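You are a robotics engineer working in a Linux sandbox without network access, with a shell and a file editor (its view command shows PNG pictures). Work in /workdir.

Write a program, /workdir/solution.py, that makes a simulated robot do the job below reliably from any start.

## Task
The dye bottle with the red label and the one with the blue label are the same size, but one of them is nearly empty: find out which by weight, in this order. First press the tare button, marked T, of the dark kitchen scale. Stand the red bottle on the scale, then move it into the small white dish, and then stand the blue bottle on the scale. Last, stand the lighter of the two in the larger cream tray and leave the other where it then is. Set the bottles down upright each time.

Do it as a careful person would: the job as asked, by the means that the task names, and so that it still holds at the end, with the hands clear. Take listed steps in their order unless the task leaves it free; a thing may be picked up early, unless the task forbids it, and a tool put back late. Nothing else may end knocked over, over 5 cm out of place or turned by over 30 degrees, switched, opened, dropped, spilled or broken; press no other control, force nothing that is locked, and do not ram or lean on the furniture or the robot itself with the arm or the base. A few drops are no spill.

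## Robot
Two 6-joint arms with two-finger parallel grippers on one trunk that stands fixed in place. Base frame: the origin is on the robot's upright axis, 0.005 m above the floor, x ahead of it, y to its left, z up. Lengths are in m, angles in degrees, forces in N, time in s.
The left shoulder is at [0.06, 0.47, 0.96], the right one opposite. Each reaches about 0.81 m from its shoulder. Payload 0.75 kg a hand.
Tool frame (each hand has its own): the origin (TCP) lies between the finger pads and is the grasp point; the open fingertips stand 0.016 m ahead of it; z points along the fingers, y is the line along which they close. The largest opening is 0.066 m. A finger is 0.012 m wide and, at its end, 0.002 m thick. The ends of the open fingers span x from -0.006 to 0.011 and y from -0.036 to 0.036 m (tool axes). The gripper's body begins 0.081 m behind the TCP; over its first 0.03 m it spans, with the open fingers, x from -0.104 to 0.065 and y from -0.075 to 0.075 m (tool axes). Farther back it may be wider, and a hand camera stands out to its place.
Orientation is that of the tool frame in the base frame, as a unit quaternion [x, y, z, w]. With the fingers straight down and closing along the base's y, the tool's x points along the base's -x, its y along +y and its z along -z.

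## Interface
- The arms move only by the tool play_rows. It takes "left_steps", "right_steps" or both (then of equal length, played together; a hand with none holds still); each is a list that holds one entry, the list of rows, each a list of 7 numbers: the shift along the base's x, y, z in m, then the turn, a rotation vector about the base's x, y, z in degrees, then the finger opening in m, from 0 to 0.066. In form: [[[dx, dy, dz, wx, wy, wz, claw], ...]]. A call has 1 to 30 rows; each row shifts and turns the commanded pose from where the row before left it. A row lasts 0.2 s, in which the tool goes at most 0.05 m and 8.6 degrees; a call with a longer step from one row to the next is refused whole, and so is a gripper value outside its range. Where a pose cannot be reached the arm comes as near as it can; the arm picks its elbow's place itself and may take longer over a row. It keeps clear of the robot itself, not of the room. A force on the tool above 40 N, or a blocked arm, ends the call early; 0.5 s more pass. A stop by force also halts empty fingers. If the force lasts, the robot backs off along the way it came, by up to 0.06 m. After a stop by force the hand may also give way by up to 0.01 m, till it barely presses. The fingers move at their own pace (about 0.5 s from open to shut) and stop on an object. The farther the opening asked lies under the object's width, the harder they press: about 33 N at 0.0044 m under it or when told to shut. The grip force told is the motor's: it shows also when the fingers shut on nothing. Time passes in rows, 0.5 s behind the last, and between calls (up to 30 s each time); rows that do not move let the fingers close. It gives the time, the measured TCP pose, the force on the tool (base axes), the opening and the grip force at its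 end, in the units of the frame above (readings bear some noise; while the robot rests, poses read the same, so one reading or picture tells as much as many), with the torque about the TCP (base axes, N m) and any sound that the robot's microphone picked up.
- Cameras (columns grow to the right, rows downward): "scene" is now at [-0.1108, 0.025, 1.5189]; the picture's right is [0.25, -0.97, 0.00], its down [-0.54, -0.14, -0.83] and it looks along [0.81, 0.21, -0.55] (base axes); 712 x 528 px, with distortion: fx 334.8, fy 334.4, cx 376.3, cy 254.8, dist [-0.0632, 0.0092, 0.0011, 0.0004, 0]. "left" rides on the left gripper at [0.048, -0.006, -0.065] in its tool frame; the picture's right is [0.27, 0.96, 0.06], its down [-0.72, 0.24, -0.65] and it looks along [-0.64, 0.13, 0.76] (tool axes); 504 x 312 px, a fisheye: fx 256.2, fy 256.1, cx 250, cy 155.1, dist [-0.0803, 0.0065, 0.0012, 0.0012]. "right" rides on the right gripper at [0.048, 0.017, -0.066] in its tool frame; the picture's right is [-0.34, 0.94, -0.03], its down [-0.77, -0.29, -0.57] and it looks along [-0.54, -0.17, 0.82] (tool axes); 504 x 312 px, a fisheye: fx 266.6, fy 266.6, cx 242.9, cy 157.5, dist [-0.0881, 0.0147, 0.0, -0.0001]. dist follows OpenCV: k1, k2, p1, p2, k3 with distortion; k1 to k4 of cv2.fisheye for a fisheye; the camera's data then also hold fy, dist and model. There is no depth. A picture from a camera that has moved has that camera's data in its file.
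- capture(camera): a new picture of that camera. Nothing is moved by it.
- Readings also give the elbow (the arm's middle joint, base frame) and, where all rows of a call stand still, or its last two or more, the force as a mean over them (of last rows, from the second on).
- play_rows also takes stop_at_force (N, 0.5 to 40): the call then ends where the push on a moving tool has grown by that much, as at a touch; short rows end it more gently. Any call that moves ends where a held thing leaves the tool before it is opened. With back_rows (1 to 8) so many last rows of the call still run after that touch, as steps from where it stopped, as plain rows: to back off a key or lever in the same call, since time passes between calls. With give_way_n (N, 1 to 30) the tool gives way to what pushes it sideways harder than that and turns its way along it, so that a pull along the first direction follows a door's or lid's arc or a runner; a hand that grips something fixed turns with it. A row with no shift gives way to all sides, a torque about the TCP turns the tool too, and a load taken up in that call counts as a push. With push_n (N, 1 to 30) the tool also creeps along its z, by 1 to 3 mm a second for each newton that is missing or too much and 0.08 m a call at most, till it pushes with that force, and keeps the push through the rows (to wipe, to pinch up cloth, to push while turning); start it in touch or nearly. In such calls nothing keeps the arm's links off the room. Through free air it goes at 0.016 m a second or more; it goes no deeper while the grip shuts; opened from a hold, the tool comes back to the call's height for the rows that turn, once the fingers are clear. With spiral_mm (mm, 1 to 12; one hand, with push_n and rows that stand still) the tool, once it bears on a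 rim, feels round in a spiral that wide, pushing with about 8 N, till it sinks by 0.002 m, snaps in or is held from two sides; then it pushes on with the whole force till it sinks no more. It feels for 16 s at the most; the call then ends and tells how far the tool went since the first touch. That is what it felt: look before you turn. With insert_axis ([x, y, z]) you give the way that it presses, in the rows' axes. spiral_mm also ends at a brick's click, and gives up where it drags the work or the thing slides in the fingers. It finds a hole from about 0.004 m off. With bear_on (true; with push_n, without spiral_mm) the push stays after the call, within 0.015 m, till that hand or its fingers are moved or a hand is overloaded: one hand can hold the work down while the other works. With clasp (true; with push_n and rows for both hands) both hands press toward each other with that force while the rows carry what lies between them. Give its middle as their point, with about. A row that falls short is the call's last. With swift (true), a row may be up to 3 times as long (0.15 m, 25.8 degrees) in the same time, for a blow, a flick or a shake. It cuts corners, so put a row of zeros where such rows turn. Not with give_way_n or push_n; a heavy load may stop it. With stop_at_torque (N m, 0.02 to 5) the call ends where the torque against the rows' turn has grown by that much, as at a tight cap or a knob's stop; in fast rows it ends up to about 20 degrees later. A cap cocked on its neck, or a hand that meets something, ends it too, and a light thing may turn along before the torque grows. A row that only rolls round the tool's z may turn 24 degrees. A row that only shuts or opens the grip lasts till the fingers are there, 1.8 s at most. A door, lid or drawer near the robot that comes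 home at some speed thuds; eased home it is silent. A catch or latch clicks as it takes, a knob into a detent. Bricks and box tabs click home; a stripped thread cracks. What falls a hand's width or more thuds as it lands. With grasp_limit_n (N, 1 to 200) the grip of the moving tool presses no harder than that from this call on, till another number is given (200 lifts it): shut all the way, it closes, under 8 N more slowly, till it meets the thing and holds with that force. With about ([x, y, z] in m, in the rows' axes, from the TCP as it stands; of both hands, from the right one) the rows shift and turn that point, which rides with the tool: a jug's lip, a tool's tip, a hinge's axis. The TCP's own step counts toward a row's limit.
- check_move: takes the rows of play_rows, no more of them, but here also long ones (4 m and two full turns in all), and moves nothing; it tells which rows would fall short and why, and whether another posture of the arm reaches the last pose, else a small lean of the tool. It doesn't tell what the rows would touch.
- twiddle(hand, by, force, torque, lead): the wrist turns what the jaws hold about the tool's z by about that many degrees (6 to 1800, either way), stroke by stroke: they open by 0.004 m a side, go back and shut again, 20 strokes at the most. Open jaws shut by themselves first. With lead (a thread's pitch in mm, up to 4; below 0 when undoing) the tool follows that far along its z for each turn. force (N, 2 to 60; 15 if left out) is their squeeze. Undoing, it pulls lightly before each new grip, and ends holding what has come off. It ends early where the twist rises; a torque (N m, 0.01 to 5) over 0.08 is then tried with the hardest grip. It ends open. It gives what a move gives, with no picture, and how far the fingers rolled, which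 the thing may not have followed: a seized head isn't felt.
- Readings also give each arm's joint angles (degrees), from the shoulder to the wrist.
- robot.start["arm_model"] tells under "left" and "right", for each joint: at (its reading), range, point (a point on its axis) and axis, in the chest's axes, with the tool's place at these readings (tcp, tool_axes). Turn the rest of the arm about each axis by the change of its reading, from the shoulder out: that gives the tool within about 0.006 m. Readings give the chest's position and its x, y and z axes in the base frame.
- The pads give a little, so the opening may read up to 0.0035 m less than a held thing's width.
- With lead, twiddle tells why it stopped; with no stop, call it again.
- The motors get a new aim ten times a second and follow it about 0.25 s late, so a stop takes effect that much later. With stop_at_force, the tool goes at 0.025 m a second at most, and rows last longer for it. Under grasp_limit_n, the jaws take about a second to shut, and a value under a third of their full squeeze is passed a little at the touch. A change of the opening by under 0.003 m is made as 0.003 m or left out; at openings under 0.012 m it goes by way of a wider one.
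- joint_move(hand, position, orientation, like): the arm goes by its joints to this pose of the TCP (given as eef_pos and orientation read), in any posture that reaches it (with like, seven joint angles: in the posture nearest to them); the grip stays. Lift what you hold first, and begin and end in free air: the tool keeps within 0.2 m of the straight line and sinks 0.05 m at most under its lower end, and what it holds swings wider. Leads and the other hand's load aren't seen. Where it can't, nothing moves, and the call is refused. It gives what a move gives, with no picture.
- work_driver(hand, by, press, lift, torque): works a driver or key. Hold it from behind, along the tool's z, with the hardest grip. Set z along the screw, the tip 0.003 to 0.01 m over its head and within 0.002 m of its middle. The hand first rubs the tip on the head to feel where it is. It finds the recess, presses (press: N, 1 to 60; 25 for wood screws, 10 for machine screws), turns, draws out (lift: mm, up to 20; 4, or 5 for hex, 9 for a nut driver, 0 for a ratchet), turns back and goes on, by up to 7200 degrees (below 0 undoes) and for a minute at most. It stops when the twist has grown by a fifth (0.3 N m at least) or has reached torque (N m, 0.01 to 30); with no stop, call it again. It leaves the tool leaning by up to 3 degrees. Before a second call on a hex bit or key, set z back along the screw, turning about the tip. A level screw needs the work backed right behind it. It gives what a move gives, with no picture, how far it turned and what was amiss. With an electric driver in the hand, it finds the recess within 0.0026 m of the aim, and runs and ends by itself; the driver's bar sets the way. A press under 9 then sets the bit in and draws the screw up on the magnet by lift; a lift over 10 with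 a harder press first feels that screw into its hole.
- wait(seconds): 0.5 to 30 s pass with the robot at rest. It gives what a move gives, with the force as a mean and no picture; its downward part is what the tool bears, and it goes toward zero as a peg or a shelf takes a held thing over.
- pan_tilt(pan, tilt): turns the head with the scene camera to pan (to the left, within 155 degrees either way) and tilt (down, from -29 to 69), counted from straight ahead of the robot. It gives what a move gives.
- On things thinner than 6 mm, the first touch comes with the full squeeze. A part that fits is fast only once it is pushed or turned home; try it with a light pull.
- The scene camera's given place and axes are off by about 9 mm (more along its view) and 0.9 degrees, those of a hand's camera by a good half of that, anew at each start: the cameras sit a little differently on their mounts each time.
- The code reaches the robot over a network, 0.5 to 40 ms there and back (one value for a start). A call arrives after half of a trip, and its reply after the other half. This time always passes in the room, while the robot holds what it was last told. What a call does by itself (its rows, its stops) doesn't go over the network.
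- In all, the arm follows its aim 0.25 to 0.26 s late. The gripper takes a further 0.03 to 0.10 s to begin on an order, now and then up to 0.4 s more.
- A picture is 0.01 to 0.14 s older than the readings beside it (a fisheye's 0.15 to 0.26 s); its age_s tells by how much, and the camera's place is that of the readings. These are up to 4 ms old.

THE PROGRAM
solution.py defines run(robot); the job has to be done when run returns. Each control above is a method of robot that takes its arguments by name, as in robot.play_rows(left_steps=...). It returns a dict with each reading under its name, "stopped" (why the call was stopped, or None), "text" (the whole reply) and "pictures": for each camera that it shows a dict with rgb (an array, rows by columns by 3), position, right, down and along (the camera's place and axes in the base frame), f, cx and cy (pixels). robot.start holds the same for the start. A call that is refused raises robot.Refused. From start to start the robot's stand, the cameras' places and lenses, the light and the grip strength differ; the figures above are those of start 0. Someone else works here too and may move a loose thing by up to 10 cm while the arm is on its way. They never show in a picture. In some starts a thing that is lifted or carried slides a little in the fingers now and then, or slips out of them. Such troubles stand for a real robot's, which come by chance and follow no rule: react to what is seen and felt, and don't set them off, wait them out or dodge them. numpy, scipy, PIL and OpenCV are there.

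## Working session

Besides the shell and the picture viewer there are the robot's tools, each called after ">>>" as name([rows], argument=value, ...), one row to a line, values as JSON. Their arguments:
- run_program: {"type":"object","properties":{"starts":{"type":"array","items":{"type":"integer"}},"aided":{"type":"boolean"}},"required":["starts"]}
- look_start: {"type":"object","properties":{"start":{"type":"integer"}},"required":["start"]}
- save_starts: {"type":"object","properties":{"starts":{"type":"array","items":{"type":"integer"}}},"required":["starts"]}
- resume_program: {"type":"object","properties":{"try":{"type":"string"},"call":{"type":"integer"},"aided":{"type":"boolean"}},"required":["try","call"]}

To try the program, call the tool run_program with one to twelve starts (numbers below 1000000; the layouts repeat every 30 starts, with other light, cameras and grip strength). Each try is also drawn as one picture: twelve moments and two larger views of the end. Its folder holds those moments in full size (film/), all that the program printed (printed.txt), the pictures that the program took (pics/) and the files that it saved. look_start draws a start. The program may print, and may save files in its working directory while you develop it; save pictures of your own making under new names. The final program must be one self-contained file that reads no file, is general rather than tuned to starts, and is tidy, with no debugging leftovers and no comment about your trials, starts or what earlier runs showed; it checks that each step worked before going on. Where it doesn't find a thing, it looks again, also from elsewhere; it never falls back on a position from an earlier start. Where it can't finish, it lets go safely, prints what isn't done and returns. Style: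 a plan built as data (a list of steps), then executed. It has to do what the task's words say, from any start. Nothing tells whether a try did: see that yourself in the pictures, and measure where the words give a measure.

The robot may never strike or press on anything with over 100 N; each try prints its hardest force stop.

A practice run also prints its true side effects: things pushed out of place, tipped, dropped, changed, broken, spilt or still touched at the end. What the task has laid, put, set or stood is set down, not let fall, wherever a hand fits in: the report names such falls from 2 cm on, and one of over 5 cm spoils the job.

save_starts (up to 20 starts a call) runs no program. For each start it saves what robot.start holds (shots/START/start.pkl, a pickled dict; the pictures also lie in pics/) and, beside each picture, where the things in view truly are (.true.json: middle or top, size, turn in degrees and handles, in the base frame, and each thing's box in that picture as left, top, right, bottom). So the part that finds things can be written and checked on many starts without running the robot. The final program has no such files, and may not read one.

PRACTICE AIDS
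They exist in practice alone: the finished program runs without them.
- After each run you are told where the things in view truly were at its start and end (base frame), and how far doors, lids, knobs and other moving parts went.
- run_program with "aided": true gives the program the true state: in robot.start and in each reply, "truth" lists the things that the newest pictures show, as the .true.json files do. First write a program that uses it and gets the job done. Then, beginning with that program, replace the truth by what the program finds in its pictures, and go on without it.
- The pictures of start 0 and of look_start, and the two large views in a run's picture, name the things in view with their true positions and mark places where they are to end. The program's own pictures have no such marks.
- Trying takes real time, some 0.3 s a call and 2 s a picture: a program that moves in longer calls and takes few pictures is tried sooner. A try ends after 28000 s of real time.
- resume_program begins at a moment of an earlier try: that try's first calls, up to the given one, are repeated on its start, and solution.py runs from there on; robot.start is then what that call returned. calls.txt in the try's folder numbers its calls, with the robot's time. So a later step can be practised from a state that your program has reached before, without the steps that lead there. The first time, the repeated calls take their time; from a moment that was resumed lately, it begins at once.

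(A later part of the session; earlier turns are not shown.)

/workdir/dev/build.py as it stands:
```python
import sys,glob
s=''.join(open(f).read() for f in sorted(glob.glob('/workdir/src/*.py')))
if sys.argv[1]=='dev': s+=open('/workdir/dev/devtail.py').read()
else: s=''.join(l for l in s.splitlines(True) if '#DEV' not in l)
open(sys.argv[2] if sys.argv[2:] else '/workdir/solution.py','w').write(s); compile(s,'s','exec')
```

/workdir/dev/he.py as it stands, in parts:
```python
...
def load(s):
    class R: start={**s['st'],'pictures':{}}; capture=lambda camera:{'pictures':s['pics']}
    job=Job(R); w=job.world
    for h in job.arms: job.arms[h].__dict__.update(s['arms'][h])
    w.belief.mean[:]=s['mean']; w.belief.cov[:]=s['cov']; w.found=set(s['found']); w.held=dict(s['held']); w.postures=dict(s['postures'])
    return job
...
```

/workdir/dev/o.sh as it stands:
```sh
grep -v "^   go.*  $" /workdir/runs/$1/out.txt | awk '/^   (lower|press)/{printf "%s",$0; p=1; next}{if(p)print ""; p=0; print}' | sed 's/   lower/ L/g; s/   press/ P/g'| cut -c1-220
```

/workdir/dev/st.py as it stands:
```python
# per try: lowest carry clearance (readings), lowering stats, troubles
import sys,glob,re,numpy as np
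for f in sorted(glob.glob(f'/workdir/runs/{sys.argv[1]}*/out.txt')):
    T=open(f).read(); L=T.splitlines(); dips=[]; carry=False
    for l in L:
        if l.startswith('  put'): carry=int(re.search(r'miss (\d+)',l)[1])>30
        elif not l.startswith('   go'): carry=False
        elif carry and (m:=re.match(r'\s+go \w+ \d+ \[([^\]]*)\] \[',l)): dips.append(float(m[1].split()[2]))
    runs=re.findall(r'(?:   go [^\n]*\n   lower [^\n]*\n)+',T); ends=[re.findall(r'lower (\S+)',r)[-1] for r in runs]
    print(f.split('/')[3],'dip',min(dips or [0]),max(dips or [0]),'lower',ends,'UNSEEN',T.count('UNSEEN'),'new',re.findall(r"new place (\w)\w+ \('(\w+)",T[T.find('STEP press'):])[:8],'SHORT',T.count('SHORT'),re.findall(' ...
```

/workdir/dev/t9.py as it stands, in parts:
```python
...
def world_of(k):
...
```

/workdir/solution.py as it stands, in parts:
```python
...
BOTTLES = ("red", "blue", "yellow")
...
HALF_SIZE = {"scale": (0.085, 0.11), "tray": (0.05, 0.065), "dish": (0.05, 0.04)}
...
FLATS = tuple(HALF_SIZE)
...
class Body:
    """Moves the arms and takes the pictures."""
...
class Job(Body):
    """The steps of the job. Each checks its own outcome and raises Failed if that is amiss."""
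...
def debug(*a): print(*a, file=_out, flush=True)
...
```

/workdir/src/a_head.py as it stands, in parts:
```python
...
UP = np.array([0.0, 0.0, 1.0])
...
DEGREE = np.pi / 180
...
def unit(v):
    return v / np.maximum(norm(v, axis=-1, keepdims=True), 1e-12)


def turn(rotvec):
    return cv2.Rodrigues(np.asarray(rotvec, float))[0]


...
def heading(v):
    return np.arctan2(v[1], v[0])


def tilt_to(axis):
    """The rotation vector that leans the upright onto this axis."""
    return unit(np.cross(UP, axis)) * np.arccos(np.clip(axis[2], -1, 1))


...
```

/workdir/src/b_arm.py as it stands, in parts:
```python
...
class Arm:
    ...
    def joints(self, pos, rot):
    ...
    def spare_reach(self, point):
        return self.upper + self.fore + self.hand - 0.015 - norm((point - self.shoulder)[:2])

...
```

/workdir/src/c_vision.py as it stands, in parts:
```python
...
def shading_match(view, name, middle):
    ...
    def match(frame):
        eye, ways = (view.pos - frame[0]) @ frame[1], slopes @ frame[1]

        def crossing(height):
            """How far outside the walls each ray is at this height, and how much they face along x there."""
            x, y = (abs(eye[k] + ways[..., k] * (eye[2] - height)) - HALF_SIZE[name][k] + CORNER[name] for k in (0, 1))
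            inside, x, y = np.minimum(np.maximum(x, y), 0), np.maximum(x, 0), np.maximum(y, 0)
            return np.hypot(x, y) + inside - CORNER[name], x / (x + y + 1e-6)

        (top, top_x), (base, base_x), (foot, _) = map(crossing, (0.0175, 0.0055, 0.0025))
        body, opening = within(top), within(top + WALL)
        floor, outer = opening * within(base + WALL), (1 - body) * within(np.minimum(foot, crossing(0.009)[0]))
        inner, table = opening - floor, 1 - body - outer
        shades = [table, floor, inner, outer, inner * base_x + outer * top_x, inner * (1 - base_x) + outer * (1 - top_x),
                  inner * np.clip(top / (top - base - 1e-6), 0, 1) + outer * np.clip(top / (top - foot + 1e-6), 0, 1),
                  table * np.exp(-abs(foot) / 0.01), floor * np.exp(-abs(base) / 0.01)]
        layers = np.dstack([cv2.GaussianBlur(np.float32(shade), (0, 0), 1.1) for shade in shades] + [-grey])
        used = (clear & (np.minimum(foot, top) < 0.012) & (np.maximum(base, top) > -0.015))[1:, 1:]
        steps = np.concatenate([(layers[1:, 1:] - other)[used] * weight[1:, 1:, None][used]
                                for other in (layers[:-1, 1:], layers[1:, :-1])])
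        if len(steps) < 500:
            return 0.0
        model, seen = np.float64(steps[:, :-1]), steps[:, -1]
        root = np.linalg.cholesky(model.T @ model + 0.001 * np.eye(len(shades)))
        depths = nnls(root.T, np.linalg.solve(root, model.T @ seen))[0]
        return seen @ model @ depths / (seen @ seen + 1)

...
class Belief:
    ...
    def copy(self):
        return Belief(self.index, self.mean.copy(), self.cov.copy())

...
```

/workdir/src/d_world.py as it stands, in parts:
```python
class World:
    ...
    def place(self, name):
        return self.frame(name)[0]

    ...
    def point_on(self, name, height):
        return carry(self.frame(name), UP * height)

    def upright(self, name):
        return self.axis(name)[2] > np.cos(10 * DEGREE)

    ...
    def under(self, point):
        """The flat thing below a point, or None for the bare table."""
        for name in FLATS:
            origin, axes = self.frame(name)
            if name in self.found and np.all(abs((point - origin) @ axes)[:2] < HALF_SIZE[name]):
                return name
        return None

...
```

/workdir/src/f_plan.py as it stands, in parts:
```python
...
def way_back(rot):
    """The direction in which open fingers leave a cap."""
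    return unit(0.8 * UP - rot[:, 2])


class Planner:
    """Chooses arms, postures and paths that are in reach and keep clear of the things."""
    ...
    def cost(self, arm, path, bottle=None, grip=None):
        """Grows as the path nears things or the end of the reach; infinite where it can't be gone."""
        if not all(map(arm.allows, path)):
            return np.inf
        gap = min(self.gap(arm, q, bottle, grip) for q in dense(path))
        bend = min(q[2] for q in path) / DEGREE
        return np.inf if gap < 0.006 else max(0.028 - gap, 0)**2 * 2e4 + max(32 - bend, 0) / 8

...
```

>>> run_program(starts=[75,83,67,69,70,73], aided=true)

```text
start 75: the program ran to its end; ended at 166 s after 145 calls; force stops 0; side effects: none; picture: runs/019_start75/film.png
truly, at the start (base frame, m): kitchen scale tare button middle [0.323, 0.098, 0.923], slid to -0.0 (shut 0.0, open 0.002); dye bottle middle [0.526, -0.057, 0.967], turned 145.0 degrees; kitchen scale pan top [0.437, 0.071, 0.922], turned -131.0 degrees; gem dish top [0.6, -0.004, 0.907], turned 131.0 degrees; dye bottle middle [0.474, 0.238, 0.967], turned 128.0 degrees; finished work tray top [0.576, 0.177, 0.907], turned 136.0 degrees; dye bottle cap middle [0.474, 0.238, 1.025], turned 128.0 degrees; dye bottle cap middle [0.526, -0.057, 1.025], turned 145.0 degrees; kitchen scale middle [0.424, 0.083, 0.913], turned -131.0 degrees; finished work tray middle [0.576, 0.177, 0.913], turned 136.0 degrees; gem dish middle [0.6, -0.004, 0.913], turned 131.0 degrees
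truly, at the end (base frame, m): kitchen scale tare button middle [0.323, 0.098, 0.923], slid to -0.0 (shut 0.0, open 0.002); dye bottle middle [0.579, 0.177, 0.971], turned 162.0 degrees; kitchen scale pan top [0.437, 0.071, 0.922], turned -131.0 degrees; gem dish top [0.6, -0.004, 0.907], turned 131.0 degrees; dye bottle middle [0.439, 0.072, 0.985], turned 111.0 degrees; finished work tray top [0.576, 0.177, 0.907], turned 136.0 degrees
truly, parts that move: kitchen scale tare button slides from 0 (shut) to 2 (open) mm: -0 at the start, -0 to 2 on the way, -0 at the end
The red bottle weighs 71 g.
The blue bottle weighs 196 g.
Done.

start 83: the program ran to its end; ended at 234 s after 178 calls; force stops 0; side effects: none; picture: runs/019_start83/film.png
truly, at the start (base frame, m): kitchen scale tare button middle [0.363, 0.104, 0.922], slid to -0.0 (shut 0.0, open 0.002); dye bottle middle [0.549, -0.078, 0.966], turned 121.0 degrees; kitchen scale pan top [0.474, 0.065, 0.921], turned -137.0 degrees; gem dish top [0.641, -0.01, 0.906], turned 139.0 degrees; dye bottle middle [0.54, 0.234, 0.966], turned 136.0 degrees; finished work tray top [0.631, 0.153, 0.906], turned 124.0 degrees; kitchen scale middle [0.462, 0.078, 0.912], turned -137.0 degrees; dye bottle cap middle [0.549, -0.078, 1.024], turned 121.0 degrees; dye bottle cap middle [0.54, 0.234, 1.024], turned 136.0 degrees; finished work tray middle [0.631, 0.153, 0.912], turned 124.0 degrees; gem dish middle [0.641, -0.01, 0.912], turned 139.0 degrees
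truly, at the end (base frame, m): kitchen scale tare button middle [0.363, 0.104, 0.922], slid to -0.0 (shut 0.0, open 0.002); dye bottle middle [0.629, 0.15, 0.97], turned 141.0 degrees; kitchen scale pan top [0.474, 0.065, 0.921], turned -137.0 degrees; gem dish top [0.641, -0.01, 0.906], turned 139.0 degrees; dye bottle middle [0.473, 0.063, 0.984], turned 116.0 degrees; finished work tray top [0.631, 0.153, 0.906], turned 124.0 degrees
truly, parts that move: kitchen scale tare button slides from 0 (shut) to 2 (open) mm: -0 at the start, -0 to 2 on the way, -0 at the end
The red bottle weighs 71 g.
The blue bottle weighs 196 g.
Done.

start 67: the program ran to its end; ended at 215 s after 153 calls; force stops 0; side effects: red dye tipped; red dye was dropped, not set down; picture: runs/019_start67/film.png
truly, at the start (base frame, m): kitchen scale tare button middle [0.366, -0.145, 0.923], slid to -0.0 (shut 0.0, open 0.002); dye bottle middle [0.398, -0.394, 0.967], turned 111.0 degrees; kitchen scale pan top [0.429, -0.244, 0.922], turned -175.0 degrees; gem dish top [0.511, -0.409, 0.907], turned 105.0 degrees; dye bottle middle [0.575, -0.15, 0.967], turned 78.0 degrees; finished work tray top [0.607, -0.262, 0.907], turned 91.0 degrees; dye bottle cap middle [0.398, -0.394, 1.025], turned 111.0 degrees; gem dish middle [0.511, -0.409, 0.913], turned 105.0 degrees; kitchen scale middle [0.428, -0.226, 0.913], turned -175.0 degrees; dye bottle cap middle [0.686, -0.438, 1.025], turned 93.0 degrees
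truly, at the end (base frame, m): kitchen scale tare button middle [0.366, -0.145, 0.923], slid to -0.0 (shut 0.0, open 0.002); dye bottle middle [0.646, -0.387, 0.932], turned -72.0 degrees; kitchen scale pan top [0.429, -0.244, 0.922], turned -175.0 degrees; gem dish top [0.511, -0.409, 0.907], turned 105.0 degrees; dye bottle middle [0.432, -0.244, 0.985], turned 78.0 degrees; finished work tray top [0.607, -0.257, 0.907], turned 94.0 degrees; dye bottle cap middle [0.432, -0.244, 1.043], turned 78.0 degrees; gem dish middle [0.511, -0.409, 0.913], turned 105.0 degrees
truly, parts that move: kitchen scale tare button slides from 0 (shut) to 2 (open) mm: -0 at the start, -0 to 2 on the way, -0 at the end
The red bottle weighs 71 g.
The blue bottle weighs 196 g.
Trouble with 'stand the lighter bottle in the tray': the bottle slipped out of the fingers.
Trouble with 'stand the lighter bottle in the tray': there is no clear way to the red bottle.
Trouble with 'stand the lighter bottle in the tray': there is no clear way to the red bottle.
Trouble with 'stand the lighter bottle in the tray': there is no clear way to the red bottle.
Trouble with 'stand the lighter bottle in the tray': there is no clear way to the red bottle.
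Not done: stand the lighter bottle in the tray; clear the hands and check the outcome.

start 69: the program ran to its end; ended at 192 s after 158 calls; force stops 0; side effects: none; picture: runs/019_start69/film.png
truly, at the start (base frame, m): kitchen scale tare button middle [0.348, -0.17, 0.922], slid to -0.0 (shut 0.0, open 0.002); dye bottle middle [0.367, -0.423, 0.965], turned 97.0 degrees; kitchen scale pan top [0.405, -0.273, 0.921], turned -179.0 degrees; gem dish top [0.476, -0.45, 0.906], turned 97.0 degrees; dye bottle middle [0.563, -0.201, 0.965], turned 105.0 degrees; finished work tray top [0.576, -0.301, 0.906], turned 89.0 degrees; dye bottle cap middle [0.367, -0.423, 1.023], turned 97.0 degrees; gem dish middle [0.476, -0.45, 0.912], turned 97.0 degrees; kitchen scale middle [0.405, -0.255, 0.912], turned -179.0 degrees; dye bottle cap middle [0.653, -0.497, 1.023], turned 88.0 degrees; dye bottle middle [0.653, -0.497, 0.965], turned 88.0 degrees; dye bottle cap middle [0.563, -0.201, 1.023], turned 105.0 degrees; finished work tray middle [0.576, -0.301, 0.912], turned 89.0 degrees
truly, at the end (base frame, m): kitchen scale tare button middle [0.348, -0.17, 0.922], slid to -0.0 (shut 0.0, open 0.002); dye bottle middle [0.578, -0.298, 0.969], turned 107.0 degrees; kitchen scale pan top [0.405, -0.273, 0.921], turned -179.0 degrees; gem dish top [0.476, -0.45, 0.906], turned 97.0 degrees; dye bottle middle [0.406, -0.271, 0.983], turned 106.0 degrees; finished work tray top [0.576, -0.301, 0.906], turned 89.0 degrees; gem dish middle [0.476, -0.45, 0.912], turned 97.0 degrees; dye bottle cap middle [0.406, -0.271, 1.041], turned 106.0 degrees; dye bottle cap middle [0.653, -0.497, 1.023], turned 88.0 degrees
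truly, parts that move: kitchen scale tare button slides from 0 (shut) to 2 (open) mm: -0 at the start, -0 to 2 on the way, -0 at the end
The red bottle weighs 71 g.
The blue bottle weighs 196 g.
Done.

start 70: the program ran to its end; ended at 160 s after 143 calls; force stops 0; side effects: none; picture: runs/019_start70/film.png
truly, at the start (base frame, m): kitchen scale tare button middle [0.344, 0.178, 0.929], slid to -0.0 (shut 0.0, open 0.002); dye bottle middle [0.574, 0.031, 0.973], turned 126.0 degrees; kitchen scale pan top [0.46, 0.16, 0.928], turned -126.0 degrees; gem dish top [0.648, 0.112, 0.913], turned 143.0 degrees; dye bottle middle [0.488, 0.326, 0.973], turned 161.0 degrees; finished work tray top [0.607, 0.272, 0.913], turned 144.0 degrees; dye bottle cap middle [0.488, 0.326, 1.031], turned 161.0 degrees; kitchen scale middle [0.446, 0.171, 0.919], turned -126.0 degrees; finished work tray middle [0.607, 0.272, 0.919], turned 144.0 degrees; dye bottle cap middle [0.574, 0.031, 1.031], turned 126.0 degrees
truly, at the end (base frame, m): kitchen scale tare button middle [0.344, 0.178, 0.929], slid to -0.0 (shut 0.0, open 0.002); dye bottle middle [0.604, 0.271, 0.977], turned 147.0 degrees; kitchen scale pan top [0.46, 0.16, 0.928], turned -126.0 degrees; gem dish top [0.648, 0.112, 0.913], turned 143.0 degrees; dye bottle middle [0.46, 0.16, 0.991], turned 142.0 degrees; finished work tray top [0.607, 0.272, 0.913], turned 144.0 degrees
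truly, parts that move: kitchen scale tare button slides from 0 (shut) to 2 (open) mm: -0 at the start, -0 to 2 on the way, -0 at the end
The red bottle weighs 71 g.
The blue bottle weighs 196 g.
Done.

start 73: the program ran to its end; ended at 284 s after 161 calls; force stops 0; side effects: none; picture: runs/019_start73/film.png
truly, at the start (base frame, m): kitchen scale tare button middle [0.389, -0.015, 0.936], slid to -0.0 (shut 0.0, open 0.002); dye bottle middle [0.566, -0.196, 0.979], turned 121.0 degrees; kitchen scale pan top [0.497, -0.061, 0.935], turned -141.0 degrees; gem dish top [0.644, -0.151, 0.92], turned 140.0 degrees; dye bottle middle [0.574, 0.097, 0.979], turned 142.0 degrees; finished work tray top [0.65, 0.024, 0.92], turned 133.0 degrees; dye bottle cap middle [0.574, 0.097, 1.037], turned 142.0 degrees; kitchen scale middle [0.486, -0.047, 0.926], turned -141.0 degrees; dye bottle cap middle [0.566, -0.196, 1.037], turned 121.0 degrees; finished work tray middle [0.65, 0.024, 0.926], turned 133.0 degrees; gem dish middle [0.644, -0.151, 0.926], turned 140.0 degrees
truly, at the end (base frame, m): kitchen scale tare button middle [0.389, -0.015, 0.936], slid to -0.0 (shut 0.0, open 0.002); dye bottle middle [0.644, 0.019, 0.983], turned 133.0 degrees; kitchen scale pan top [0.497, -0.061, 0.935], turned -141.0 degrees; gem dish top [0.644, -0.151, 0.92], turned 140.0 degrees; dye bottle middle [0.473, -0.08, 0.997], turned 125.0 degrees; finished work tray top [0.65, 0.024, 0.92], turned 133.0 degrees
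truly, parts that move: kitchen scale tare button slides from 0 (shut) to 2 (open) mm: -0 at the start, -0 to 2 on the way, -0 at the end
The red bottle weighs 71 g.
The blue bottle weighs 196 g.
Done.
```

```bash
cd /workdir && python3 dev/st.py 019 | cut -c1-230; grep -v "new place" runs/019_start67/out.txt | sed -n '/STEP stand the lighter/,$p' | head -32 | cut -c1-200; for r in 75 83 73; do bash dev/o.sh 019_start$r | grep "^ [LP] "; done
```

```text
019_start67 dip -4.8 3.8 lower ['-0.5', '1.1', '-0.2'] UNSEEN 1 new [('s', 'scale'), ('s', 'red'), ('s', 'blue'), ('s', 'yellow'), ('s', 'tray'), ('s', 'dish'), ('s', 'scale'), ('s', 'red')] SHORT 0 ['the bottle slipped out of the
019_start69 dip -4.7 2.5 lower ['-1.1', '0.8', '-0.7', '0.3'] UNSEEN 2 new [('s', 'dish')] SHORT 0 []
019_start70 dip -7.5 2.3 lower ['-1.8', '-0.2', '-2.4', '-2.6'] UNSEEN 0 new [('l', 'red'), ('s', 'red'), ('s', 'red')] SHORT 0 []
019_start73 dip -15.3 11.3 lower ['-0.1', '1.1', '-1.0', '-0.4'] UNSEEN 1 new [] SHORT 0 []
019_start75 dip -8.7 9.4 lower ['-1.3', '0.6', '-0.6', '0.2'] UNSEEN 0 new [] SHORT 0 []
019_start83 dip -6.3 5.2 lower ['-3.0', '1.2', '-0.4', '-3.5'] UNSEEN 3 new [('s', 'red'), ('s', 'red')] SHORT 0 []
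STEP stand the lighter bottle in the tray
 look 127s scene  S[-2,-1,2] T[-2,-1,2] no-dish B[-2,-1,2] Y[0,-2,2] 
   go right 13 [2.8 5.8 0.3] [ 3.  -0.9 -7.8] 0.066   
 look 132s scene  S T[-2,-1,2] D[-1,-1,2] R[0,-3,1] B[-2,-1,2] Y 
  way red right 3.2 [ -0.9   5.  109.1  54.9  22.5 118.1] pitch 35.0
   go right 12 [-0.3 -3.1 -6.2] [-1.3 -0.6  6.7] 0.066   
 look 136s right  T[-1,-1,2] D[-1,-1,2] R[-2,-1,2] Y[0,-2,2] [3, 0, 1, 1, 0, -5]
  way red right 2.7 [  0.5   5.1 105.8  38.1  26.4 135. ] pitch 40.0
   go right 3 [ 2.  -0.   1.2] [-12.   -0.7  -2.8] 0.066   
 look 138s right  T[-1,-1,2] D[-2,-1,2] R[-2,-1,2] [3, 0, 0, 1, 0, -5]
   go right 3 [-2.8  0.1  2.2] [ 0.5 -1.7  6.8] 0.066   
   go right 1 [ 0.4 -0.3 -1.5] [-11.9   0.3  -1.2] 0.066   
   go right 4  [-1.2  1.4  3.3] 0.035   
 look 142s shut  R[-4,1,1]t0/1 
   go right 4 [-2.6  0.1 -2.5] [ 2.9  0.2 -9.4] 0.035   
 look 144s right  T[-1,-1,2] R[-2,0,3]t0/2 Y[0,-2,2] [3, 0, 0, 1, 0, -5]
 look 144s scene  S[-2,-1,2] T[-1,-1,2] D[-1,-1,2] R[-2,0,3]t1/2 B[-2,-1,2] Y[0,-2,2] 
  put red ('tray',) seen 3.5 miss 186 [ 0.6  0.8 -3.2] [ 43.8   1.6 -36.9]
   go right 5 [ 1.4  2.6 -0.8] [-2.4  0.3 -3.8] 0.0 stopped in row 5 (right hand): the held thing left the tool; the commanded pose is now the measured one  
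TROUBLE the bottle slipped out of the fingers
   go right 3  [-3.1  0.5 -3.2] 0.0658   
   go right 5 [ 1.5 -1.6  1.4] [ 2.2 -0.3 -8.1] 0.0658   
   go right 11 [1.1 3.6 6.6] [ 2.7 -1.1 -6.9] 0.0658   
 look 153s scene  S T[16,8,3] D[13,7,3] R B[10,6,2] Y 
   go right 16 [-1.1 -3.8 -5.5] [-24.   -2.2 -10.1] 0.0658   
 look 160s right  no-scale T[4,2,3] D[1,2,3] R[1,0,3]t91/90 [2, 1, 0, 0, 1, -5]
   go right 2 [ 3.   0.4 -6.6] [29.1  2.1 11.2] 0.0658   
 look 164s right  no-scale T[2,3,3] D[1,3,3] R[1,0,3]t91/90 [3, 1, 1, 1, 1, -4]
TROUBLE there is no clear way to the red bottle
   go right 15 [-4.6  1.4  3.2] [ 7.4 -4.7  8.8] 0.0658   
 look 169s scene  S T[16,7,3] D[13,6,3] R B[10,6,3] Y 
   go right 17 [-2.8  7.4 -4.3] [-22.7  -3.  -10.2] 0.0658   
 P [ 0.2 -1.2  5.9] 1 P [-0.5  0.8  2.4] 1 P [ 0.2  0.6 -0.9] 1 P [ 0.2  0.1 -3.4] 1
 P [ 0.6 -0.5 -5.1] 2 P [ 0.7 -0.7 -6.3] 4
 L 11.2 2.0 [1,1] L 7.2 0.0 [0,-1] L 3.6 0.4 [-2,0] L -0.9 -0.5 [0,0] L -1.3 3.6 [1,0]
 L 20.5 -4.0 [0,0] L 18.6 2.1 [0,1] L 16.6 2.0 [1,0] L 14.1 1.5 [0,0] L 14.1 4.0 [0,0] L 10.3 0.2 [0,0] L 6.5 0.2 [1,1] L 5.0 2.5 [1,1] L 2.9 1.9 [0,0] L 0.6 1.7 [0,0]
 L 7.2 0.0 [0,0] L 4.9 1.7 [0,0] L 1.6 0.7 [0,0] L -0.6 1.8 [1,0]
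 L 25.0 1.2 [0,0] L 21.3 0.3 [1,0] L 17.3 0.0 [0,0] L 12.8 -0.5 [0,1] L 8.8 0.0 [1,0] L 4.6 -0.2 [0,0] L 0.9 0.3 [0,0] L 0.4 3.5 [0,-1] L 0.2 3.8 [0,-1]
 P [-0.2  1.   5.1] 0 P [0.1 0.2 2.3] 0 P [-0.1 -1.6 -0.1] 1 P [-0.2 -1.7 -1.9] 2
 P [ 0.1 -1.3 -3.4] 3 P [ 0.3 -1.  -3.8] 6
 L 11.8 1.8 [0,0] L 8.2 0.4 [0,0] L 3.9 -0.3 [0,0] L -1.0 -0.9 [0,1] L -2.4 2.6 [1,1] L -3.0 3.4 [2,0]
 L 26.0 -0.7 [0,0] L 25.2 3.2 [0,0] L 17.8 -3.4 [1,0] L 14.3 0.5 [1,0] L 11.1 0.8 [0,-1] L 6.1 -1.0 [1,0] L 5.7 3.6 [1,1] L 7.4 5.7 [1,-1] L 1.2 -2.2 [1,1]
 L 8.4 -0.7 [0,1] L 5.4 1.0 [0,1] L 0.7 -0.7 [0,0] L -0.0 3.3 [0,-1] L -0.4 3.6 [1,-1]
 L 25.4 3.2 [-1,0] L 22.8 1.4 [-1,1] L 19.6 0.8 [-1,0] L 13.8 -1.8 [0,0] L 10.6 0.8 [1,1] L 7.7 1.1 [1,0] L 2.3 -1.4 [-1,1] L -0.2 1.5 [-1,-1] L -3.3 0.9 [0,0] L -3.5 3.8 [0,0]
 P [ 1.6 -0.9  4.4] 0 P [-0.5  0.6  0.2] 0 P [-1.2  0.6 -2. ] 1
 P [-0.4  0.7 -4.4] 1 P [-0.3  0.8 -4.8] 4
 L 8.1 0.6 [0,0] L 4.1 0.0 [1,-2] L 0.4 0.3 [0,-1] L -0.0 3.6 [0,0] L -0.1 3.9 [0,1]
 L 23.6 1.4 [1,0] L 18.1 -1.5 [1,-1] L 16.2 2.1 [1,-1] L 10.5 -1.7 [0,1] L 8.0 1.5 [0,1] L 3.0 -1.0 [0,0] L 1.5 2.5 [0,0] L 1.1 3.6 [1,0]
 L 8.5 1.0 [1,-1] L 2.5 -2.0 [1,-1] L -1.1 0.4 [1,-1] L -0.8 4.3 [1,0] L -1.0 3.8 [1,0]
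 L 16.0 -2.9 [3,-1] L 11.8 -0.2 [2,0] L 9.5 1.7 [1,0] L 8.0 2.5 [1,0] L 1.6 -2.4 [0,0] L 0.1 2.5 [0,-1] L -0.1 3.8 [0,-1] L -0.4 3.7 [1,-1]
```

View /workdir/runs/019_start67/film.png

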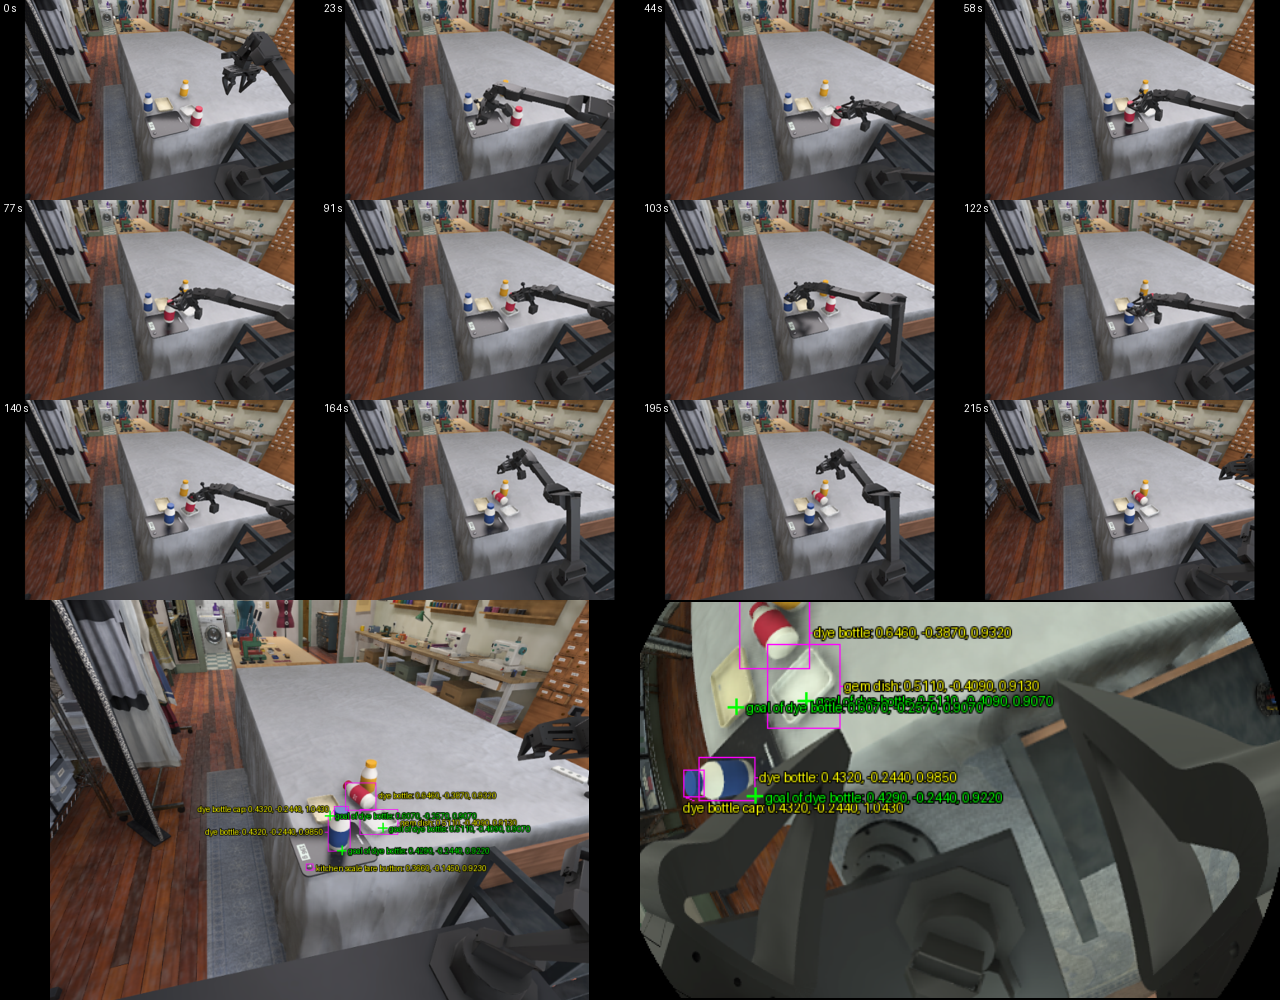

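```bash
cd /workdir && cat dev/t10.py; cat dev/t9.py; python3 - <<'E'
import pickle,glob,numpy as np
for f in sorted(glob.glob('/workdir/runs/*/log.pkl')):
    L=pickle.load(open(f,'rb'))
    for a in('left','right'):
      w=.066;t0=None
      for i,(n,k,o) in enumerate(L):
        if a+'_width' in o:
            x=o[a+'_width']
            if w>.045 and .026<x<.045: t0=o['time_s']; p0=np.array(o[a+'_eef_pos'])
            if .026<w<.045 and x<.02 and t0: print(f.split('/')[3],i,a,round(o['time_s']-t0,1),((o[a+'_eef_pos']-p0)*1000).round(),(o['stopped'] or '')[:20],len(k[a+'_steps'][0]),o.get('heard'))
            w=x
E
```

```text
# lying bottles along the carry paths
from t9 import *
rng=np.random.default_rng(0); res=[]
for k in range(30):
    w=world_of(k); P=Planner(w); s=f'{k}'
    if not w.upright('red'): continue
    for j in range(4):
        a,b=[(w.place('red'),w.place('scale')),(w.place('dish'),w.place('scale')),(w.place('dish'),w.place('tray')),(w.place('dish'),w.place('tray'))][j]
        p=a+(b-a)*rng.uniform(.3,.7); yaw=rng.uniform(-np.pi,np.pi); ax=np.array([np.cos(yaw),np.sin(yaw),0]); c=p+ax*.1
        old=w.belief['red'].copy(); z=.028+(.018 if w.under(c) or w.under(c-ax*.06) else 0)
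        if min(norm((c-w.place(o))[:2]) for o in('blue','yellow'))<.05: continue
        w.belief['red'][:]=np.r_[c[:2],z,tilt_to(ax)]; t=time.time()
        way=P.pick('red',P.spots_on(['scale','dish','tray','tray'][j])); tag=''
        if way.cost==np.inf: way=P.pick('red',P.free_spots('red')); tag='f'
        arm=max(w.arms,key=lambda a:a.spare_reach(c))
        s+=f" | d{norm((c-arm.shoulder)[:2]):.2f} y{(np.degrees(yaw-heading(c-arm.shoulder))+180)%360-180:4.0f} {tag}{way.cost:.0f} {time.time()-t:.0f}s"; res.append(way.cost<np.inf); w.belief['red'][:]=old
    print(s,flush=True)
print(np.mean(res))
# planner on the true layouts
import os,sys,glob,json
_f=f'/tmp/sol{os.getpid()}.py'; os.system('python3 /workdir/dev/build.py dev '+_f); exec(compile(open(_f).read(),_f,'exec'))
def world_of(k):
    d=f'/workdir/shots/{k}'; st=pickle.load(open(d+'/start.pkl','rb')); T=[]
    for kk in range(k%30,120,30):
      for f in glob.glob(f'/workdir/shots/{kk}/pics/*.true.json'):
        t=json.load(open(f)); T+=t if isinstance(t,list) else t['things']
    arms={h:Arm(h,st) for h in('left','right')}; w=World(list(arms.values()))
    g=lambda n:[t for t in T if t['name']==n]
    z=g('kitchen scale')[0]['foot_top_z'][0]; w.belief.reset('table',np.r_[0,0,z,0,0,0],np.zeros(6))
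    for n,tn in _TN.items():
        t=g(tn)[0]; w.belief.reset(n,np.r_[t.get('centre',t.get('top'))[:2],0,0,0,t['yaw']*DEGREE],np.zeros(6)); w.found.add(n)
    B=g('dye bottle')+g('dye bottle cap')
    for n,f in(('red','dish'),('blue','tray')):
        t=min([b for b in B if n=='red' or b['tilt']<50],key=lambda t:norm(t['centre']-w.place(f))); w.belief.reset(n,np.r_[t['centre'][:2],.121,0,0,0],np.zeros(6)); w.found.add(n)
        if t['tilt']>50:
            c=np.array([b for b in g('dye bottle cap') if b['tilt']>50][0]['centre']); m=[b for b in g('dye bottle') if b['tilt']>50][0]['centre']
            w.belief.reset(n,np.r_[c-UP*z,tilt_to(unit(c-m))],np.zeros(6))
    m=(w.place('tray')+w.place('dish'))/2; w.belief.reset('yellow',np.r_[(m+unit(m-w.place('scale'))*.18)[:2],.121,0,0,0],np.zeros(6)); w.found.add('yellow')
    for a in arms.values(): a.q=a.parked(); a.pos,a.rot=a.pose(a.q)
    return w
def do(w,P,n,spots):
    way=P.pick(n,spots)
    if way.cost==np.inf: return None
    a=way.arm; g=w.grip(n,w.tool(a,way.path[-1])); l=P.lift(a,way.path[-1],n,g); p=P.put(a,l.path[-1],n,g,spots)
    c=carry(w.tool(a,p.path[-1]),g[0]+g[1]*FOOT); gap=min([P.gap(a,q,n) for q in way.path]+[P.gap(a,q,n) for q in p.path[-1:]])
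    w.trodden.append(w.place(n)); w.belief.reset(n,np.r_[c[:2],FLOOR.get(w.under(c),0)-FOOT,0,0,0],np.zeros(6))
    for b in w.arms: b.q=p.path[-1] if b is a else b.parked(); b.pos,b.rot=b.pose(b.q)
    return f'{a.name[0]}{np.degrees(np.arcsin(-g[1][2])):.0f} c{way.cost:.0f} g{gap*1000:.0f}'
if __name__=='__main__':
  for k in map(int,sys.argv[1:]) if sys.argv[1:] else range(30):
    try: w=world_of(k)
    except IndexError: print(k,'no truth'); continue
    P=Planner(w); t=time.time(); pr=P.press(); s=f'{k} press {pr.arm.name[0]}{pr.cost:.0f}'
    for n,tg in[('red',None)]*(not w.upright('red'))+[('red','scale'),('red','dish'),('blue','scale'),('red','tray')]:
        sp=P.spots_on(tg) if tg else P.free_spots(n); r=''
        if n=='blue':
            b=P.leaving_room(n,tg); sp=P.spots_on(tg,b); r=str(b)
        if tg:
            c,b=P.journey(n,tg)
            if b is not None: r=f"RELAY {do(w,P,n,[(0,b)])} {w.under(b)} {(((b-w.place('scale'))@w.frame('scale')[1])*1000).round()[:2]} "
        r+=str(do(w,P,n,sp))
        s+=f' | {r}'
    print(s,f'{time.time()-t:.1f}s')
011_start13 46 right 4.4 [-69. 134.  45.] stopped in row 8 (ri 9 None
011_start26 127 left 1.8 [-1. -2. 29.] stopped in row 5 (le 5 None
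015_start50 42 right 5.3 [ 5. 69. 39.] stopped in row 6 (ri 16 thud
016_start54 121 left 1.7 [-1. -1. 34.] stopped in row 4 (le 4 None
018_start64 38 left 1.8 [-0. -1. 44.] stopped in row 4 (le 4 None
018_start64 77 left 1.9 [-0.  0. 22.] stopped in row 4 (le 4 None
019_start67 125 right 4.6 [26. 48. 44.] stopped in row 5 (ri 5 None
```

```bash
cd /workdir && cat > dev/t11.py <<'E'
from t9 import *
rng=np.random.default_rng(0); res=[]
def cases():
  for k in range(30):
    w=world_of(k); P=Planner(w)
    if not w.upright('red'): continue
    for j in range(8):
        a,b=[(w.place('red'),w.place('scale')),(w.place('dish'),w.place('scale')),(w.place('dish'),w.place('tray')),(w.place('dish'),w.place('tray'))][j%4]
        p=a+(b-a)*rng.uniform(.15,.8); yaw=rng.uniform(-np.pi,np.pi); ax=np.array([np.cos(yaw),np.sin(yaw),0]); c=p+ax*.135
        old=w.belief['red'].copy(); z=.028+(.018 if w.under(c-ax*.04) or w.under(c-ax*.08) else 0)
        if min(norm((c-ax*t-w.place(o))[:2]) for o in('blue','yellow') for t in(0,.05,.1))<.055: continue
        w.belief['red'][:]=np.r_[c[:2],z,tilt_to(ax)]
        yield k,j,w,P,c,yaw
        w.belief['red'][:]=old
if __name__=='__main__':
  for k,j,w,P,c,yaw in cases():
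        cap,axis=w.point_on('red',-.002),w.axis('red'); ok=[]
        for arm,slant,roll in itertools.product(w.arms,range(-45,66,5),(0,11,-11,22,-22,30,-30)):
            across=turn(axis*roll*DEGREE)@unit(np.cross(axis,UP)); along=turn(-across*slant*DEGREE)@np.cross(axis,across)
            rot=np.transpose([np.cross(across,along),across,along])
            path=[w.joints(arm,cap+way_back(rot)*d,rot) for d in(.075,.032,0)]
            if P.cost(arm,path[1:],'red')<np.inf: ok.append((slant,roll,P.cost(arm,path,'red')<np.inf))
        arm=max(w.arms,key=lambda a:a.spare_reach(c))
        res.append((norm((c-arm.shoulder)[:2]),abs((np.degrees(yaw-heading(c-arm.shoulder))+180)%360-180),ok))
  print(len(res),w.arms[0].hand,w.arms[0].upper,w.arms[0].fore)
  for lo in(10,0,-10,-20,-30,-45):
    print(lo,[round(np.mean([any(s>=lo and abs(r)<=R and (f or F) for s,r,f in x[2]) for x in res]),2) for R,F in((22,0),(30,0),(30,1))])
  print(sorted((round(x[1]),round(x[0],2)) for x in res if not x[2]))
E
cd dev && python3 t11.py | sed 's/np.float64//g'
```

```text
223 0.1997098144809113 0.30586748764783744 0.2999596972928197
10 [(0.53), (0.55), (0.55)]
0 [(0.55), (0.58), (0.6)]
-10 [(0.6), (0.63), (0.64)]
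-20 [(0.66), (0.69), (0.7)]
-30 [(0.67), (0.7), (0.71)]
-45 [(0.67), (0.7), (0.71)]
[(1, (0.74)), (1, (0.74)), (3, (0.56)), (3, (0.68)), (3, (0.81)), (4, (0.57)), (4, (0.76)), (5, (0.64)), (7, (0.79)), (8, (0.79)), (10, (0.75)), (11, (0.73)), (11, (0.75)), (12, (0.73)), (13, (0.76)), (20, (0.71)), (23, (0.77)), (29, (0.69)), (31, (0.7)), (31, (0.77)), (34, (0.75)), (37, (0.69)), (37, (0.72)), (42, (0.68)), (47, (0.72)), (51, (0.72)), (51, (0.74)), (52, (0.7)), (56, (0.7)), (57, (0.73)), (59, (0.74)), (60, (0.69)), (61, (0.71)), (64, (0.68)), (66, (0.69)), (67, (0.75)), (69, (0.7)), (71, (0.7)), (74, (0.69)), (88, (0.78)), (91, (0.53)), (92, (0.68)), (93, (0.83)), (95, (0.64)), (99, (0.69)), (100, (0.7)), (102, (0.64)), (103, (0.65)), (104, (0.6)), (115, (0.71)), (118, (0.76)), (138, (0.61)), (151, (0.51)), (153, (0.49)), (153, (0.58)), (162, (0.49)), (171, (0.37)), (171, (0.41)), (171, (0.5)), (173, (0.42)), (174, (0.51)), (175, (0.51)), (176, (0.44)), (177, (0.55)), (177, (0.71))]
```

```bash
cd /workdir && cat > dev/inject.py <<'E'

_rng = np.random.default_rng()
def _shift(w, name):
    old = w.belief[name].copy()
    for _ in range(200):
        a = _rng.uniform(0, 6.3); d = _rng.uniform(.04, .1) * np.array([np.cos(a), np.sin(a)]); p = old[:2] + d
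        size = lambda n: .03 if n in BOTTLES else min(HALF_SIZE[n])
        if all(norm(p - w.place(o)[:2]) > size(o) + size(name) for o in w.found - {name} - set(w.held)): break
    else: return
    w.belief[name][:2] = p
    if name in FLATS: w.belief[name][5] += _rng.normal() * .2
    debug("INJECT", name, d * 1000)
_ap = Body.approach
def _approach(self, name, plan):
    if name == 'scale' or not self.world.under(self.world.place(name)): _shift(self.world, name)
    return _ap(self, name, plan)
Body.approach = _approach
_wa = Job.watch; _done = set()
def _watch(self, arm, name, *targets):
    r = _wa(self, arm, name, *targets)
    if targets and (name, targets) not in _done: _done.add((name, targets)); _shift(self.world, targets[0])
    return r
Job.watch = _watch
E
python3 dev/build.py dev && cat dev/inject.py >> solution.py
```

```text
(no output)
```

>>> run_program(starts=[90,91,92,94,97,100], aided=true)

```text
start 90: the program ran to its end; ended at 218 s after 176 calls; force stops 0; side effects: none; picture: runs/020_start90/film.png
truly, at the start (base frame, m): kitchen scale tare button middle [0.338, 0.173, 0.924], slid to -0.0 (shut 0.0, open 0.002); dye bottle middle [0.555, 0.006, 0.968], turned 119.0 degrees; kitchen scale pan top [0.45, 0.137, 0.923], turned -136.0 degrees; gem dish top [0.639, 0.083, 0.908], turned 144.0 degrees; dye bottle middle [0.5, 0.32, 0.968], turned 151.0 degrees; finished work tray top [0.582, 0.251, 0.908], turned 133.0 degrees; dye bottle cap middle [0.5, 0.32, 1.026], turned 151.0 degrees; kitchen scale middle [0.437, 0.15, 0.914], turned -136.0 degrees; dye bottle cap middle [0.555, 0.006, 1.026], turned 119.0 degrees; finished work tray middle [0.582, 0.251, 0.914], turned 133.0 degrees; gem dish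 middle [0.639, 0.083, 0.914], turned 144.0 degrees
truly, at the end (base frame, m): kitchen scale tare button middle [0.338, 0.173, 0.924], slid to -0.0 (shut 0.0, open 0.002); dye bottle middle [0.582, 0.251, 0.972], turned 141.0 degrees; kitchen scale pan top [0.45, 0.137, 0.923], turned -136.0 degrees; gem dish top [0.639, 0.083, 0.908], turned 144.0 degrees; dye bottle middle [0.449, 0.136, 0.986], turned 127.0 degrees; finished work tray top [0.582, 0.251, 0.908], turned 133.0 degrees
truly, parts that move: kitchen scale tare button slides from 0 (shut) to 2 (open) mm: -0 at the start, -0 to 2 on the way, -0 at the end
The red bottle weighs 71 g.
The blue bottle weighs 196 g.
Done.

start 91: the program ran to its end; ended at 236 s after 167 calls; force stops 0; side effects: none; picture: runs/020_start91/film.png
truly, at the start (base frame, m): kitchen scale tare button middle [0.315, -0.188, 0.933], slid to -0.0 (shut 0.0, open 0.002); dye bottle middle [0.328, -0.448, 0.977], turned 93.0 degrees; kitchen scale pan top [0.371, -0.291, 0.932], turned -179.0 degrees; gem dish top [0.417, -0.479, 0.917], turned 99.0 degrees; dye bottle middle [0.54, -0.226, 0.977], turned 89.0 degrees; finished work tray top [0.542, -0.348, 0.917], turned 96.0 degrees; dye bottle cap middle [0.328, -0.448, 1.035], turned 93.0 degrees; kitchen scale middle [0.371, -0.273, 0.923], turned -179.0 degrees; gem dish middle [0.417, -0.479, 0.923], turned 99.0 degrees; dye bottle cap middle [0.54, -0.226, 1.035], turned 89.0 degrees; finished work tray middle [0.542, -0.348, 0.923], turned 96.0 degrees; dye bottle cap middle [0.604, -0.527, 1.035], turned 83.0 degrees; dye bottle middle [0.604, -0.527, 0.977], turned 83.0 degrees
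truly, at the end (base frame, m): kitchen scale tare button middle [0.316, -0.188, 0.933], slid to -0.0 (shut 0.0, open 0.002); dye bottle middle [0.543, -0.348, 0.981], turned 71.0 degrees; kitchen scale pan top [0.372, -0.291, 0.932], turned -179.0 degrees; gem dish top [0.417, -0.479, 0.917], turned 99.0 degrees; dye bottle middle [0.373, -0.29, 0.995], turned 92.0 degrees; finished work tray top [0.542, -0.348, 0.917], turned 96.0 degrees; gem dish middle [0.417, -0.479, 0.923], turned 99.0 degrees; dye bottle cap middle [0.604, -0.527, 1.035], turned 83.0 degrees; dye bottle cap middle [0.373, -0.29, 1.053], turned 92.0 degrees; dye bottle cap middle [0.543, -0.348, 1.039], turned 71.0 degrees; dye bottle middle [0.604, -0.527, 0.977], turned 83.0 degrees
truly, parts that move: kitchen scale tare button slides from 0 (shut) to 2 (open) mm: -0 at the start, -0 to 2 on the way, -0 at the end
The red bottle weighs 71 g.
The blue bottle weighs 196 g.
Done.

start 92: the program ran to its end; ended at 203 s after 177 calls; force stops 0; side effects: none; picture: runs/020_start92/film.png
truly, at the start (base frame, m): kitchen scale tare button middle [0.326, 0.168, 0.937], slid to -0.0 (shut 0.0, open 0.002); dye bottle middle [0.542, 0.007, 0.981], turned 128.0 degrees; kitchen scale pan top [0.439, 0.133, 0.936], turned -135.0 degrees; gem dish top [0.613, 0.065, 0.921], turned 132.0 degrees; dye bottle middle [0.472, 0.294, 0.981], turned 149.0 degrees; finished work tray top [0.576, 0.247, 0.921], turned 133.0 degrees; dye bottle cap middle [0.472, 0.294, 1.039], turned 149.0 degrees; kitchen scale middle [0.426, 0.146, 0.927], turned -135.0 degrees; finished work tray middle [0.576, 0.247, 0.927], turned 133.0 degrees; dye bottle cap middle [0.542, 0.007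, 1.039], turned 128.0 degrees; gem dish middle [0.613, 0.065, 0.927], turned 132.0 degrees
truly, at the end (base frame, m): kitchen scale tare button middle [0.326, 0.168, 0.937], slid to -0.0 (shut 0.0, open 0.002); dye bottle middle [0.575, 0.247, 0.985], turned 148.0 degrees; kitchen scale pan top [0.439, 0.133, 0.936], turned -135.0 degrees; gem dish top [0.613, 0.065, 0.921], turned 132.0 degrees; dye bottle middle [0.44, 0.134, 0.999], turned 130.0 degrees; finished work tray top [0.576, 0.247, 0.921], turned 133.0 degrees
truly, parts that move: kitchen scale tare button slides from 0 (shut) to 2 (open) mm: -0 at the start, -0 to 2 on the way, -0 at the end
The red bottle weighs 71 g.
The blue bottle weighs 196 g.
Done.

start 94: the program ran to its end; ended at 236 s after 211 calls; force stops 0; side effects: none; picture: runs/020_start94/film.png
truly, at the start (base frame, m): kitchen scale tare button middle [0.33, 0.141, 0.923], slid to -0.0 (shut 0.0, open 0.002); dye bottle middle [0.548, -0.017, 0.966], turned 151.0 degrees; kitchen scale pan top [0.445, 0.115, 0.922], turned -130.0 degrees; gem dish top [0.626, 0.033, 0.907], turned 135.0 degrees; dye bottle middle [0.489, 0.278, 0.966], turned 146.0 degrees; finished work tray top [0.598, 0.227, 0.907], turned 151.0 degrees; dye bottle cap middle [0.489, 0.278, 1.024], turned 146.0 degrees; kitchen scale middle [0.431, 0.127, 0.913], turned -130.0 degrees; dye bottle cap middle [0.548, -0.017, 1.024], turned 151.0 degrees; finished work tray middle [0.598, 0.227, 0.913], turned 151.0 degrees; gem dish middle [0.626, 0.033, 0.913], turned 135.0 degrees
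truly, at the end (base frame, m): kitchen scale tare button middle [0.33, 0.141, 0.923], slid to -0.0 (shut 0.0, open 0.002); dye bottle middle [0.6, 0.226, 0.97], turned 172.0 degrees; kitchen scale pan top [0.445, 0.115, 0.922], turned -130.0 degrees; gem dish top [0.626, 0.033, 0.907], turned 135.0 degrees; dye bottle middle [0.445, 0.116, 0.984], turned 128.0 degrees; finished work tray top [0.598, 0.227, 0.907], turned 151.0 degrees
truly, parts that move: kitchen scale tare button slides from 0 (shut) to 2 (open) mm: -0 at the start, -0 to 2 on the way, -0 at the end
The red bottle weighs 71 g.
The blue bottle weighs 196 g.
Done.

start 97: the program ran to its end; ended at 208 s after 181 calls; force stops 0; side effects: none; picture: runs/020_start97/film.png
truly, at the start (base frame, m): kitchen scale tare button middle [0.366, -0.145, 0.923], slid to -0.0 (shut 0.0, open 0.002); dye bottle middle [0.398, -0.394, 0.967], turned 111.0 degrees; kitchen scale pan top [0.429, -0.244, 0.922], turned -175.0 degrees; gem dish top [0.511, -0.409, 0.907], turned 105.0 degrees; dye bottle middle [0.575, -0.15, 0.967], turned 78.0 degrees; finished work tray top [0.607, -0.262, 0.907], turned 91.0 degrees; dye bottle cap middle [0.398, -0.394, 1.025], turned 111.0 degrees; kitchen scale middle [0.428, -0.226, 0.913], turned -175.0 degrees; gem dish middle [0.511, -0.409, 0.913], turned 105.0 degrees; dye bottle cap middle [0.575, -0.15, 1.025], turned 78.0 degrees; finished work tray middle [0.607, -0.262, 0.913], turned 91.0 degrees; dye bottle cap middle [0.686, -0.438, 1.025], turned 93.0 degrees; dye bottle middle [0.686, -0.438, 0.967], turned 93.0 degrees
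truly, at the end (base frame, m): kitchen scale tare button middle [0.366, -0.145, 0.923], slid to -0.0 (shut 0.0, open 0.002); dye bottle middle [0.608, -0.262, 0.971], turned 117.0 degrees; kitchen scale pan top [0.429, -0.244, 0.922], turned -175.0 degrees; gem dish top [0.511, -0.409, 0.907], turned 105.0 degrees; dye bottle middle [0.43, -0.243, 0.985], turned 78.0 degrees; finished work tray top [0.607, -0.262, 0.907], turned 91.0 degrees; gem dish middle [0.511, -0.409, 0.913], turned 105.0 degrees; dye bottle cap middle [0.43, -0.243, 1.043], turned 78.0 degrees
truly, parts that move: kitchen scale tare button slides from 0 (shut) to 2 (open) mm: -0 at the start, -0 to 2 on the way, -0 at the end
The red bottle weighs 71 g.
The blue bottle weighs 196 g.
Done.

start 100: the program ran to its end; ended at 223 s after 179 calls; force stops 0; side effects: none; picture: runs/020_start100/film.png
truly, at the start (base frame, m): kitchen scale tare button middle [0.344, 0.178, 0.929], slid to -0.0 (shut 0.0, open 0.002); dye bottle middle [0.574, 0.031, 0.973], turned 126.0 degrees; kitchen scale pan top [0.46, 0.16, 0.928], turned -126.0 degrees; gem dish top [0.648, 0.112, 0.913], turned 143.0 degrees; dye bottle middle [0.488, 0.326, 0.973], turned 161.0 degrees; finished work tray top [0.607, 0.272, 0.913], turned 144.0 degrees; dye bottle cap middle [0.488, 0.326, 1.031], turned 161.0 degrees; kitchen scale middle [0.446, 0.171, 0.919], turned -126.0 degrees; finished work tray middle [0.607, 0.272, 0.919], turned 144.0 degrees; dye bottle cap middle [0.574, 0.031, 1.031], turned 126.0 degrees; gem dish middle [0.648, 0.112, 0.919], turned 143.0 degrees; dye bottle cap middle [0.79, 0.224, 1.031], turned 141.0 degrees
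truly, at the end (base frame, m): kitchen scale tare button middle [0.344, 0.178, 0.929], slid to -0.0 (shut 0.0, open 0.002); dye bottle middle [0.61, 0.271, 0.977], turned 176.0 degrees; kitchen scale pan top [0.46, 0.16, 0.928], turned -126.0 degrees; gem dish top [0.648, 0.112, 0.913], turned 143.0 degrees; dye bottle middle [0.459, 0.16, 0.991], turned 138.0 degrees; finished work tray top [0.607, 0.272, 0.913], turned 144.0 degrees
truly, parts that move: kitchen scale tare button slides from 0 (shut) to 2 (open) mm: -0 at the start, -0 to 2 on the way, -0 at the end
The red bottle weighs 71 g.
The blue bottle weighs 196 g.
Done.
```

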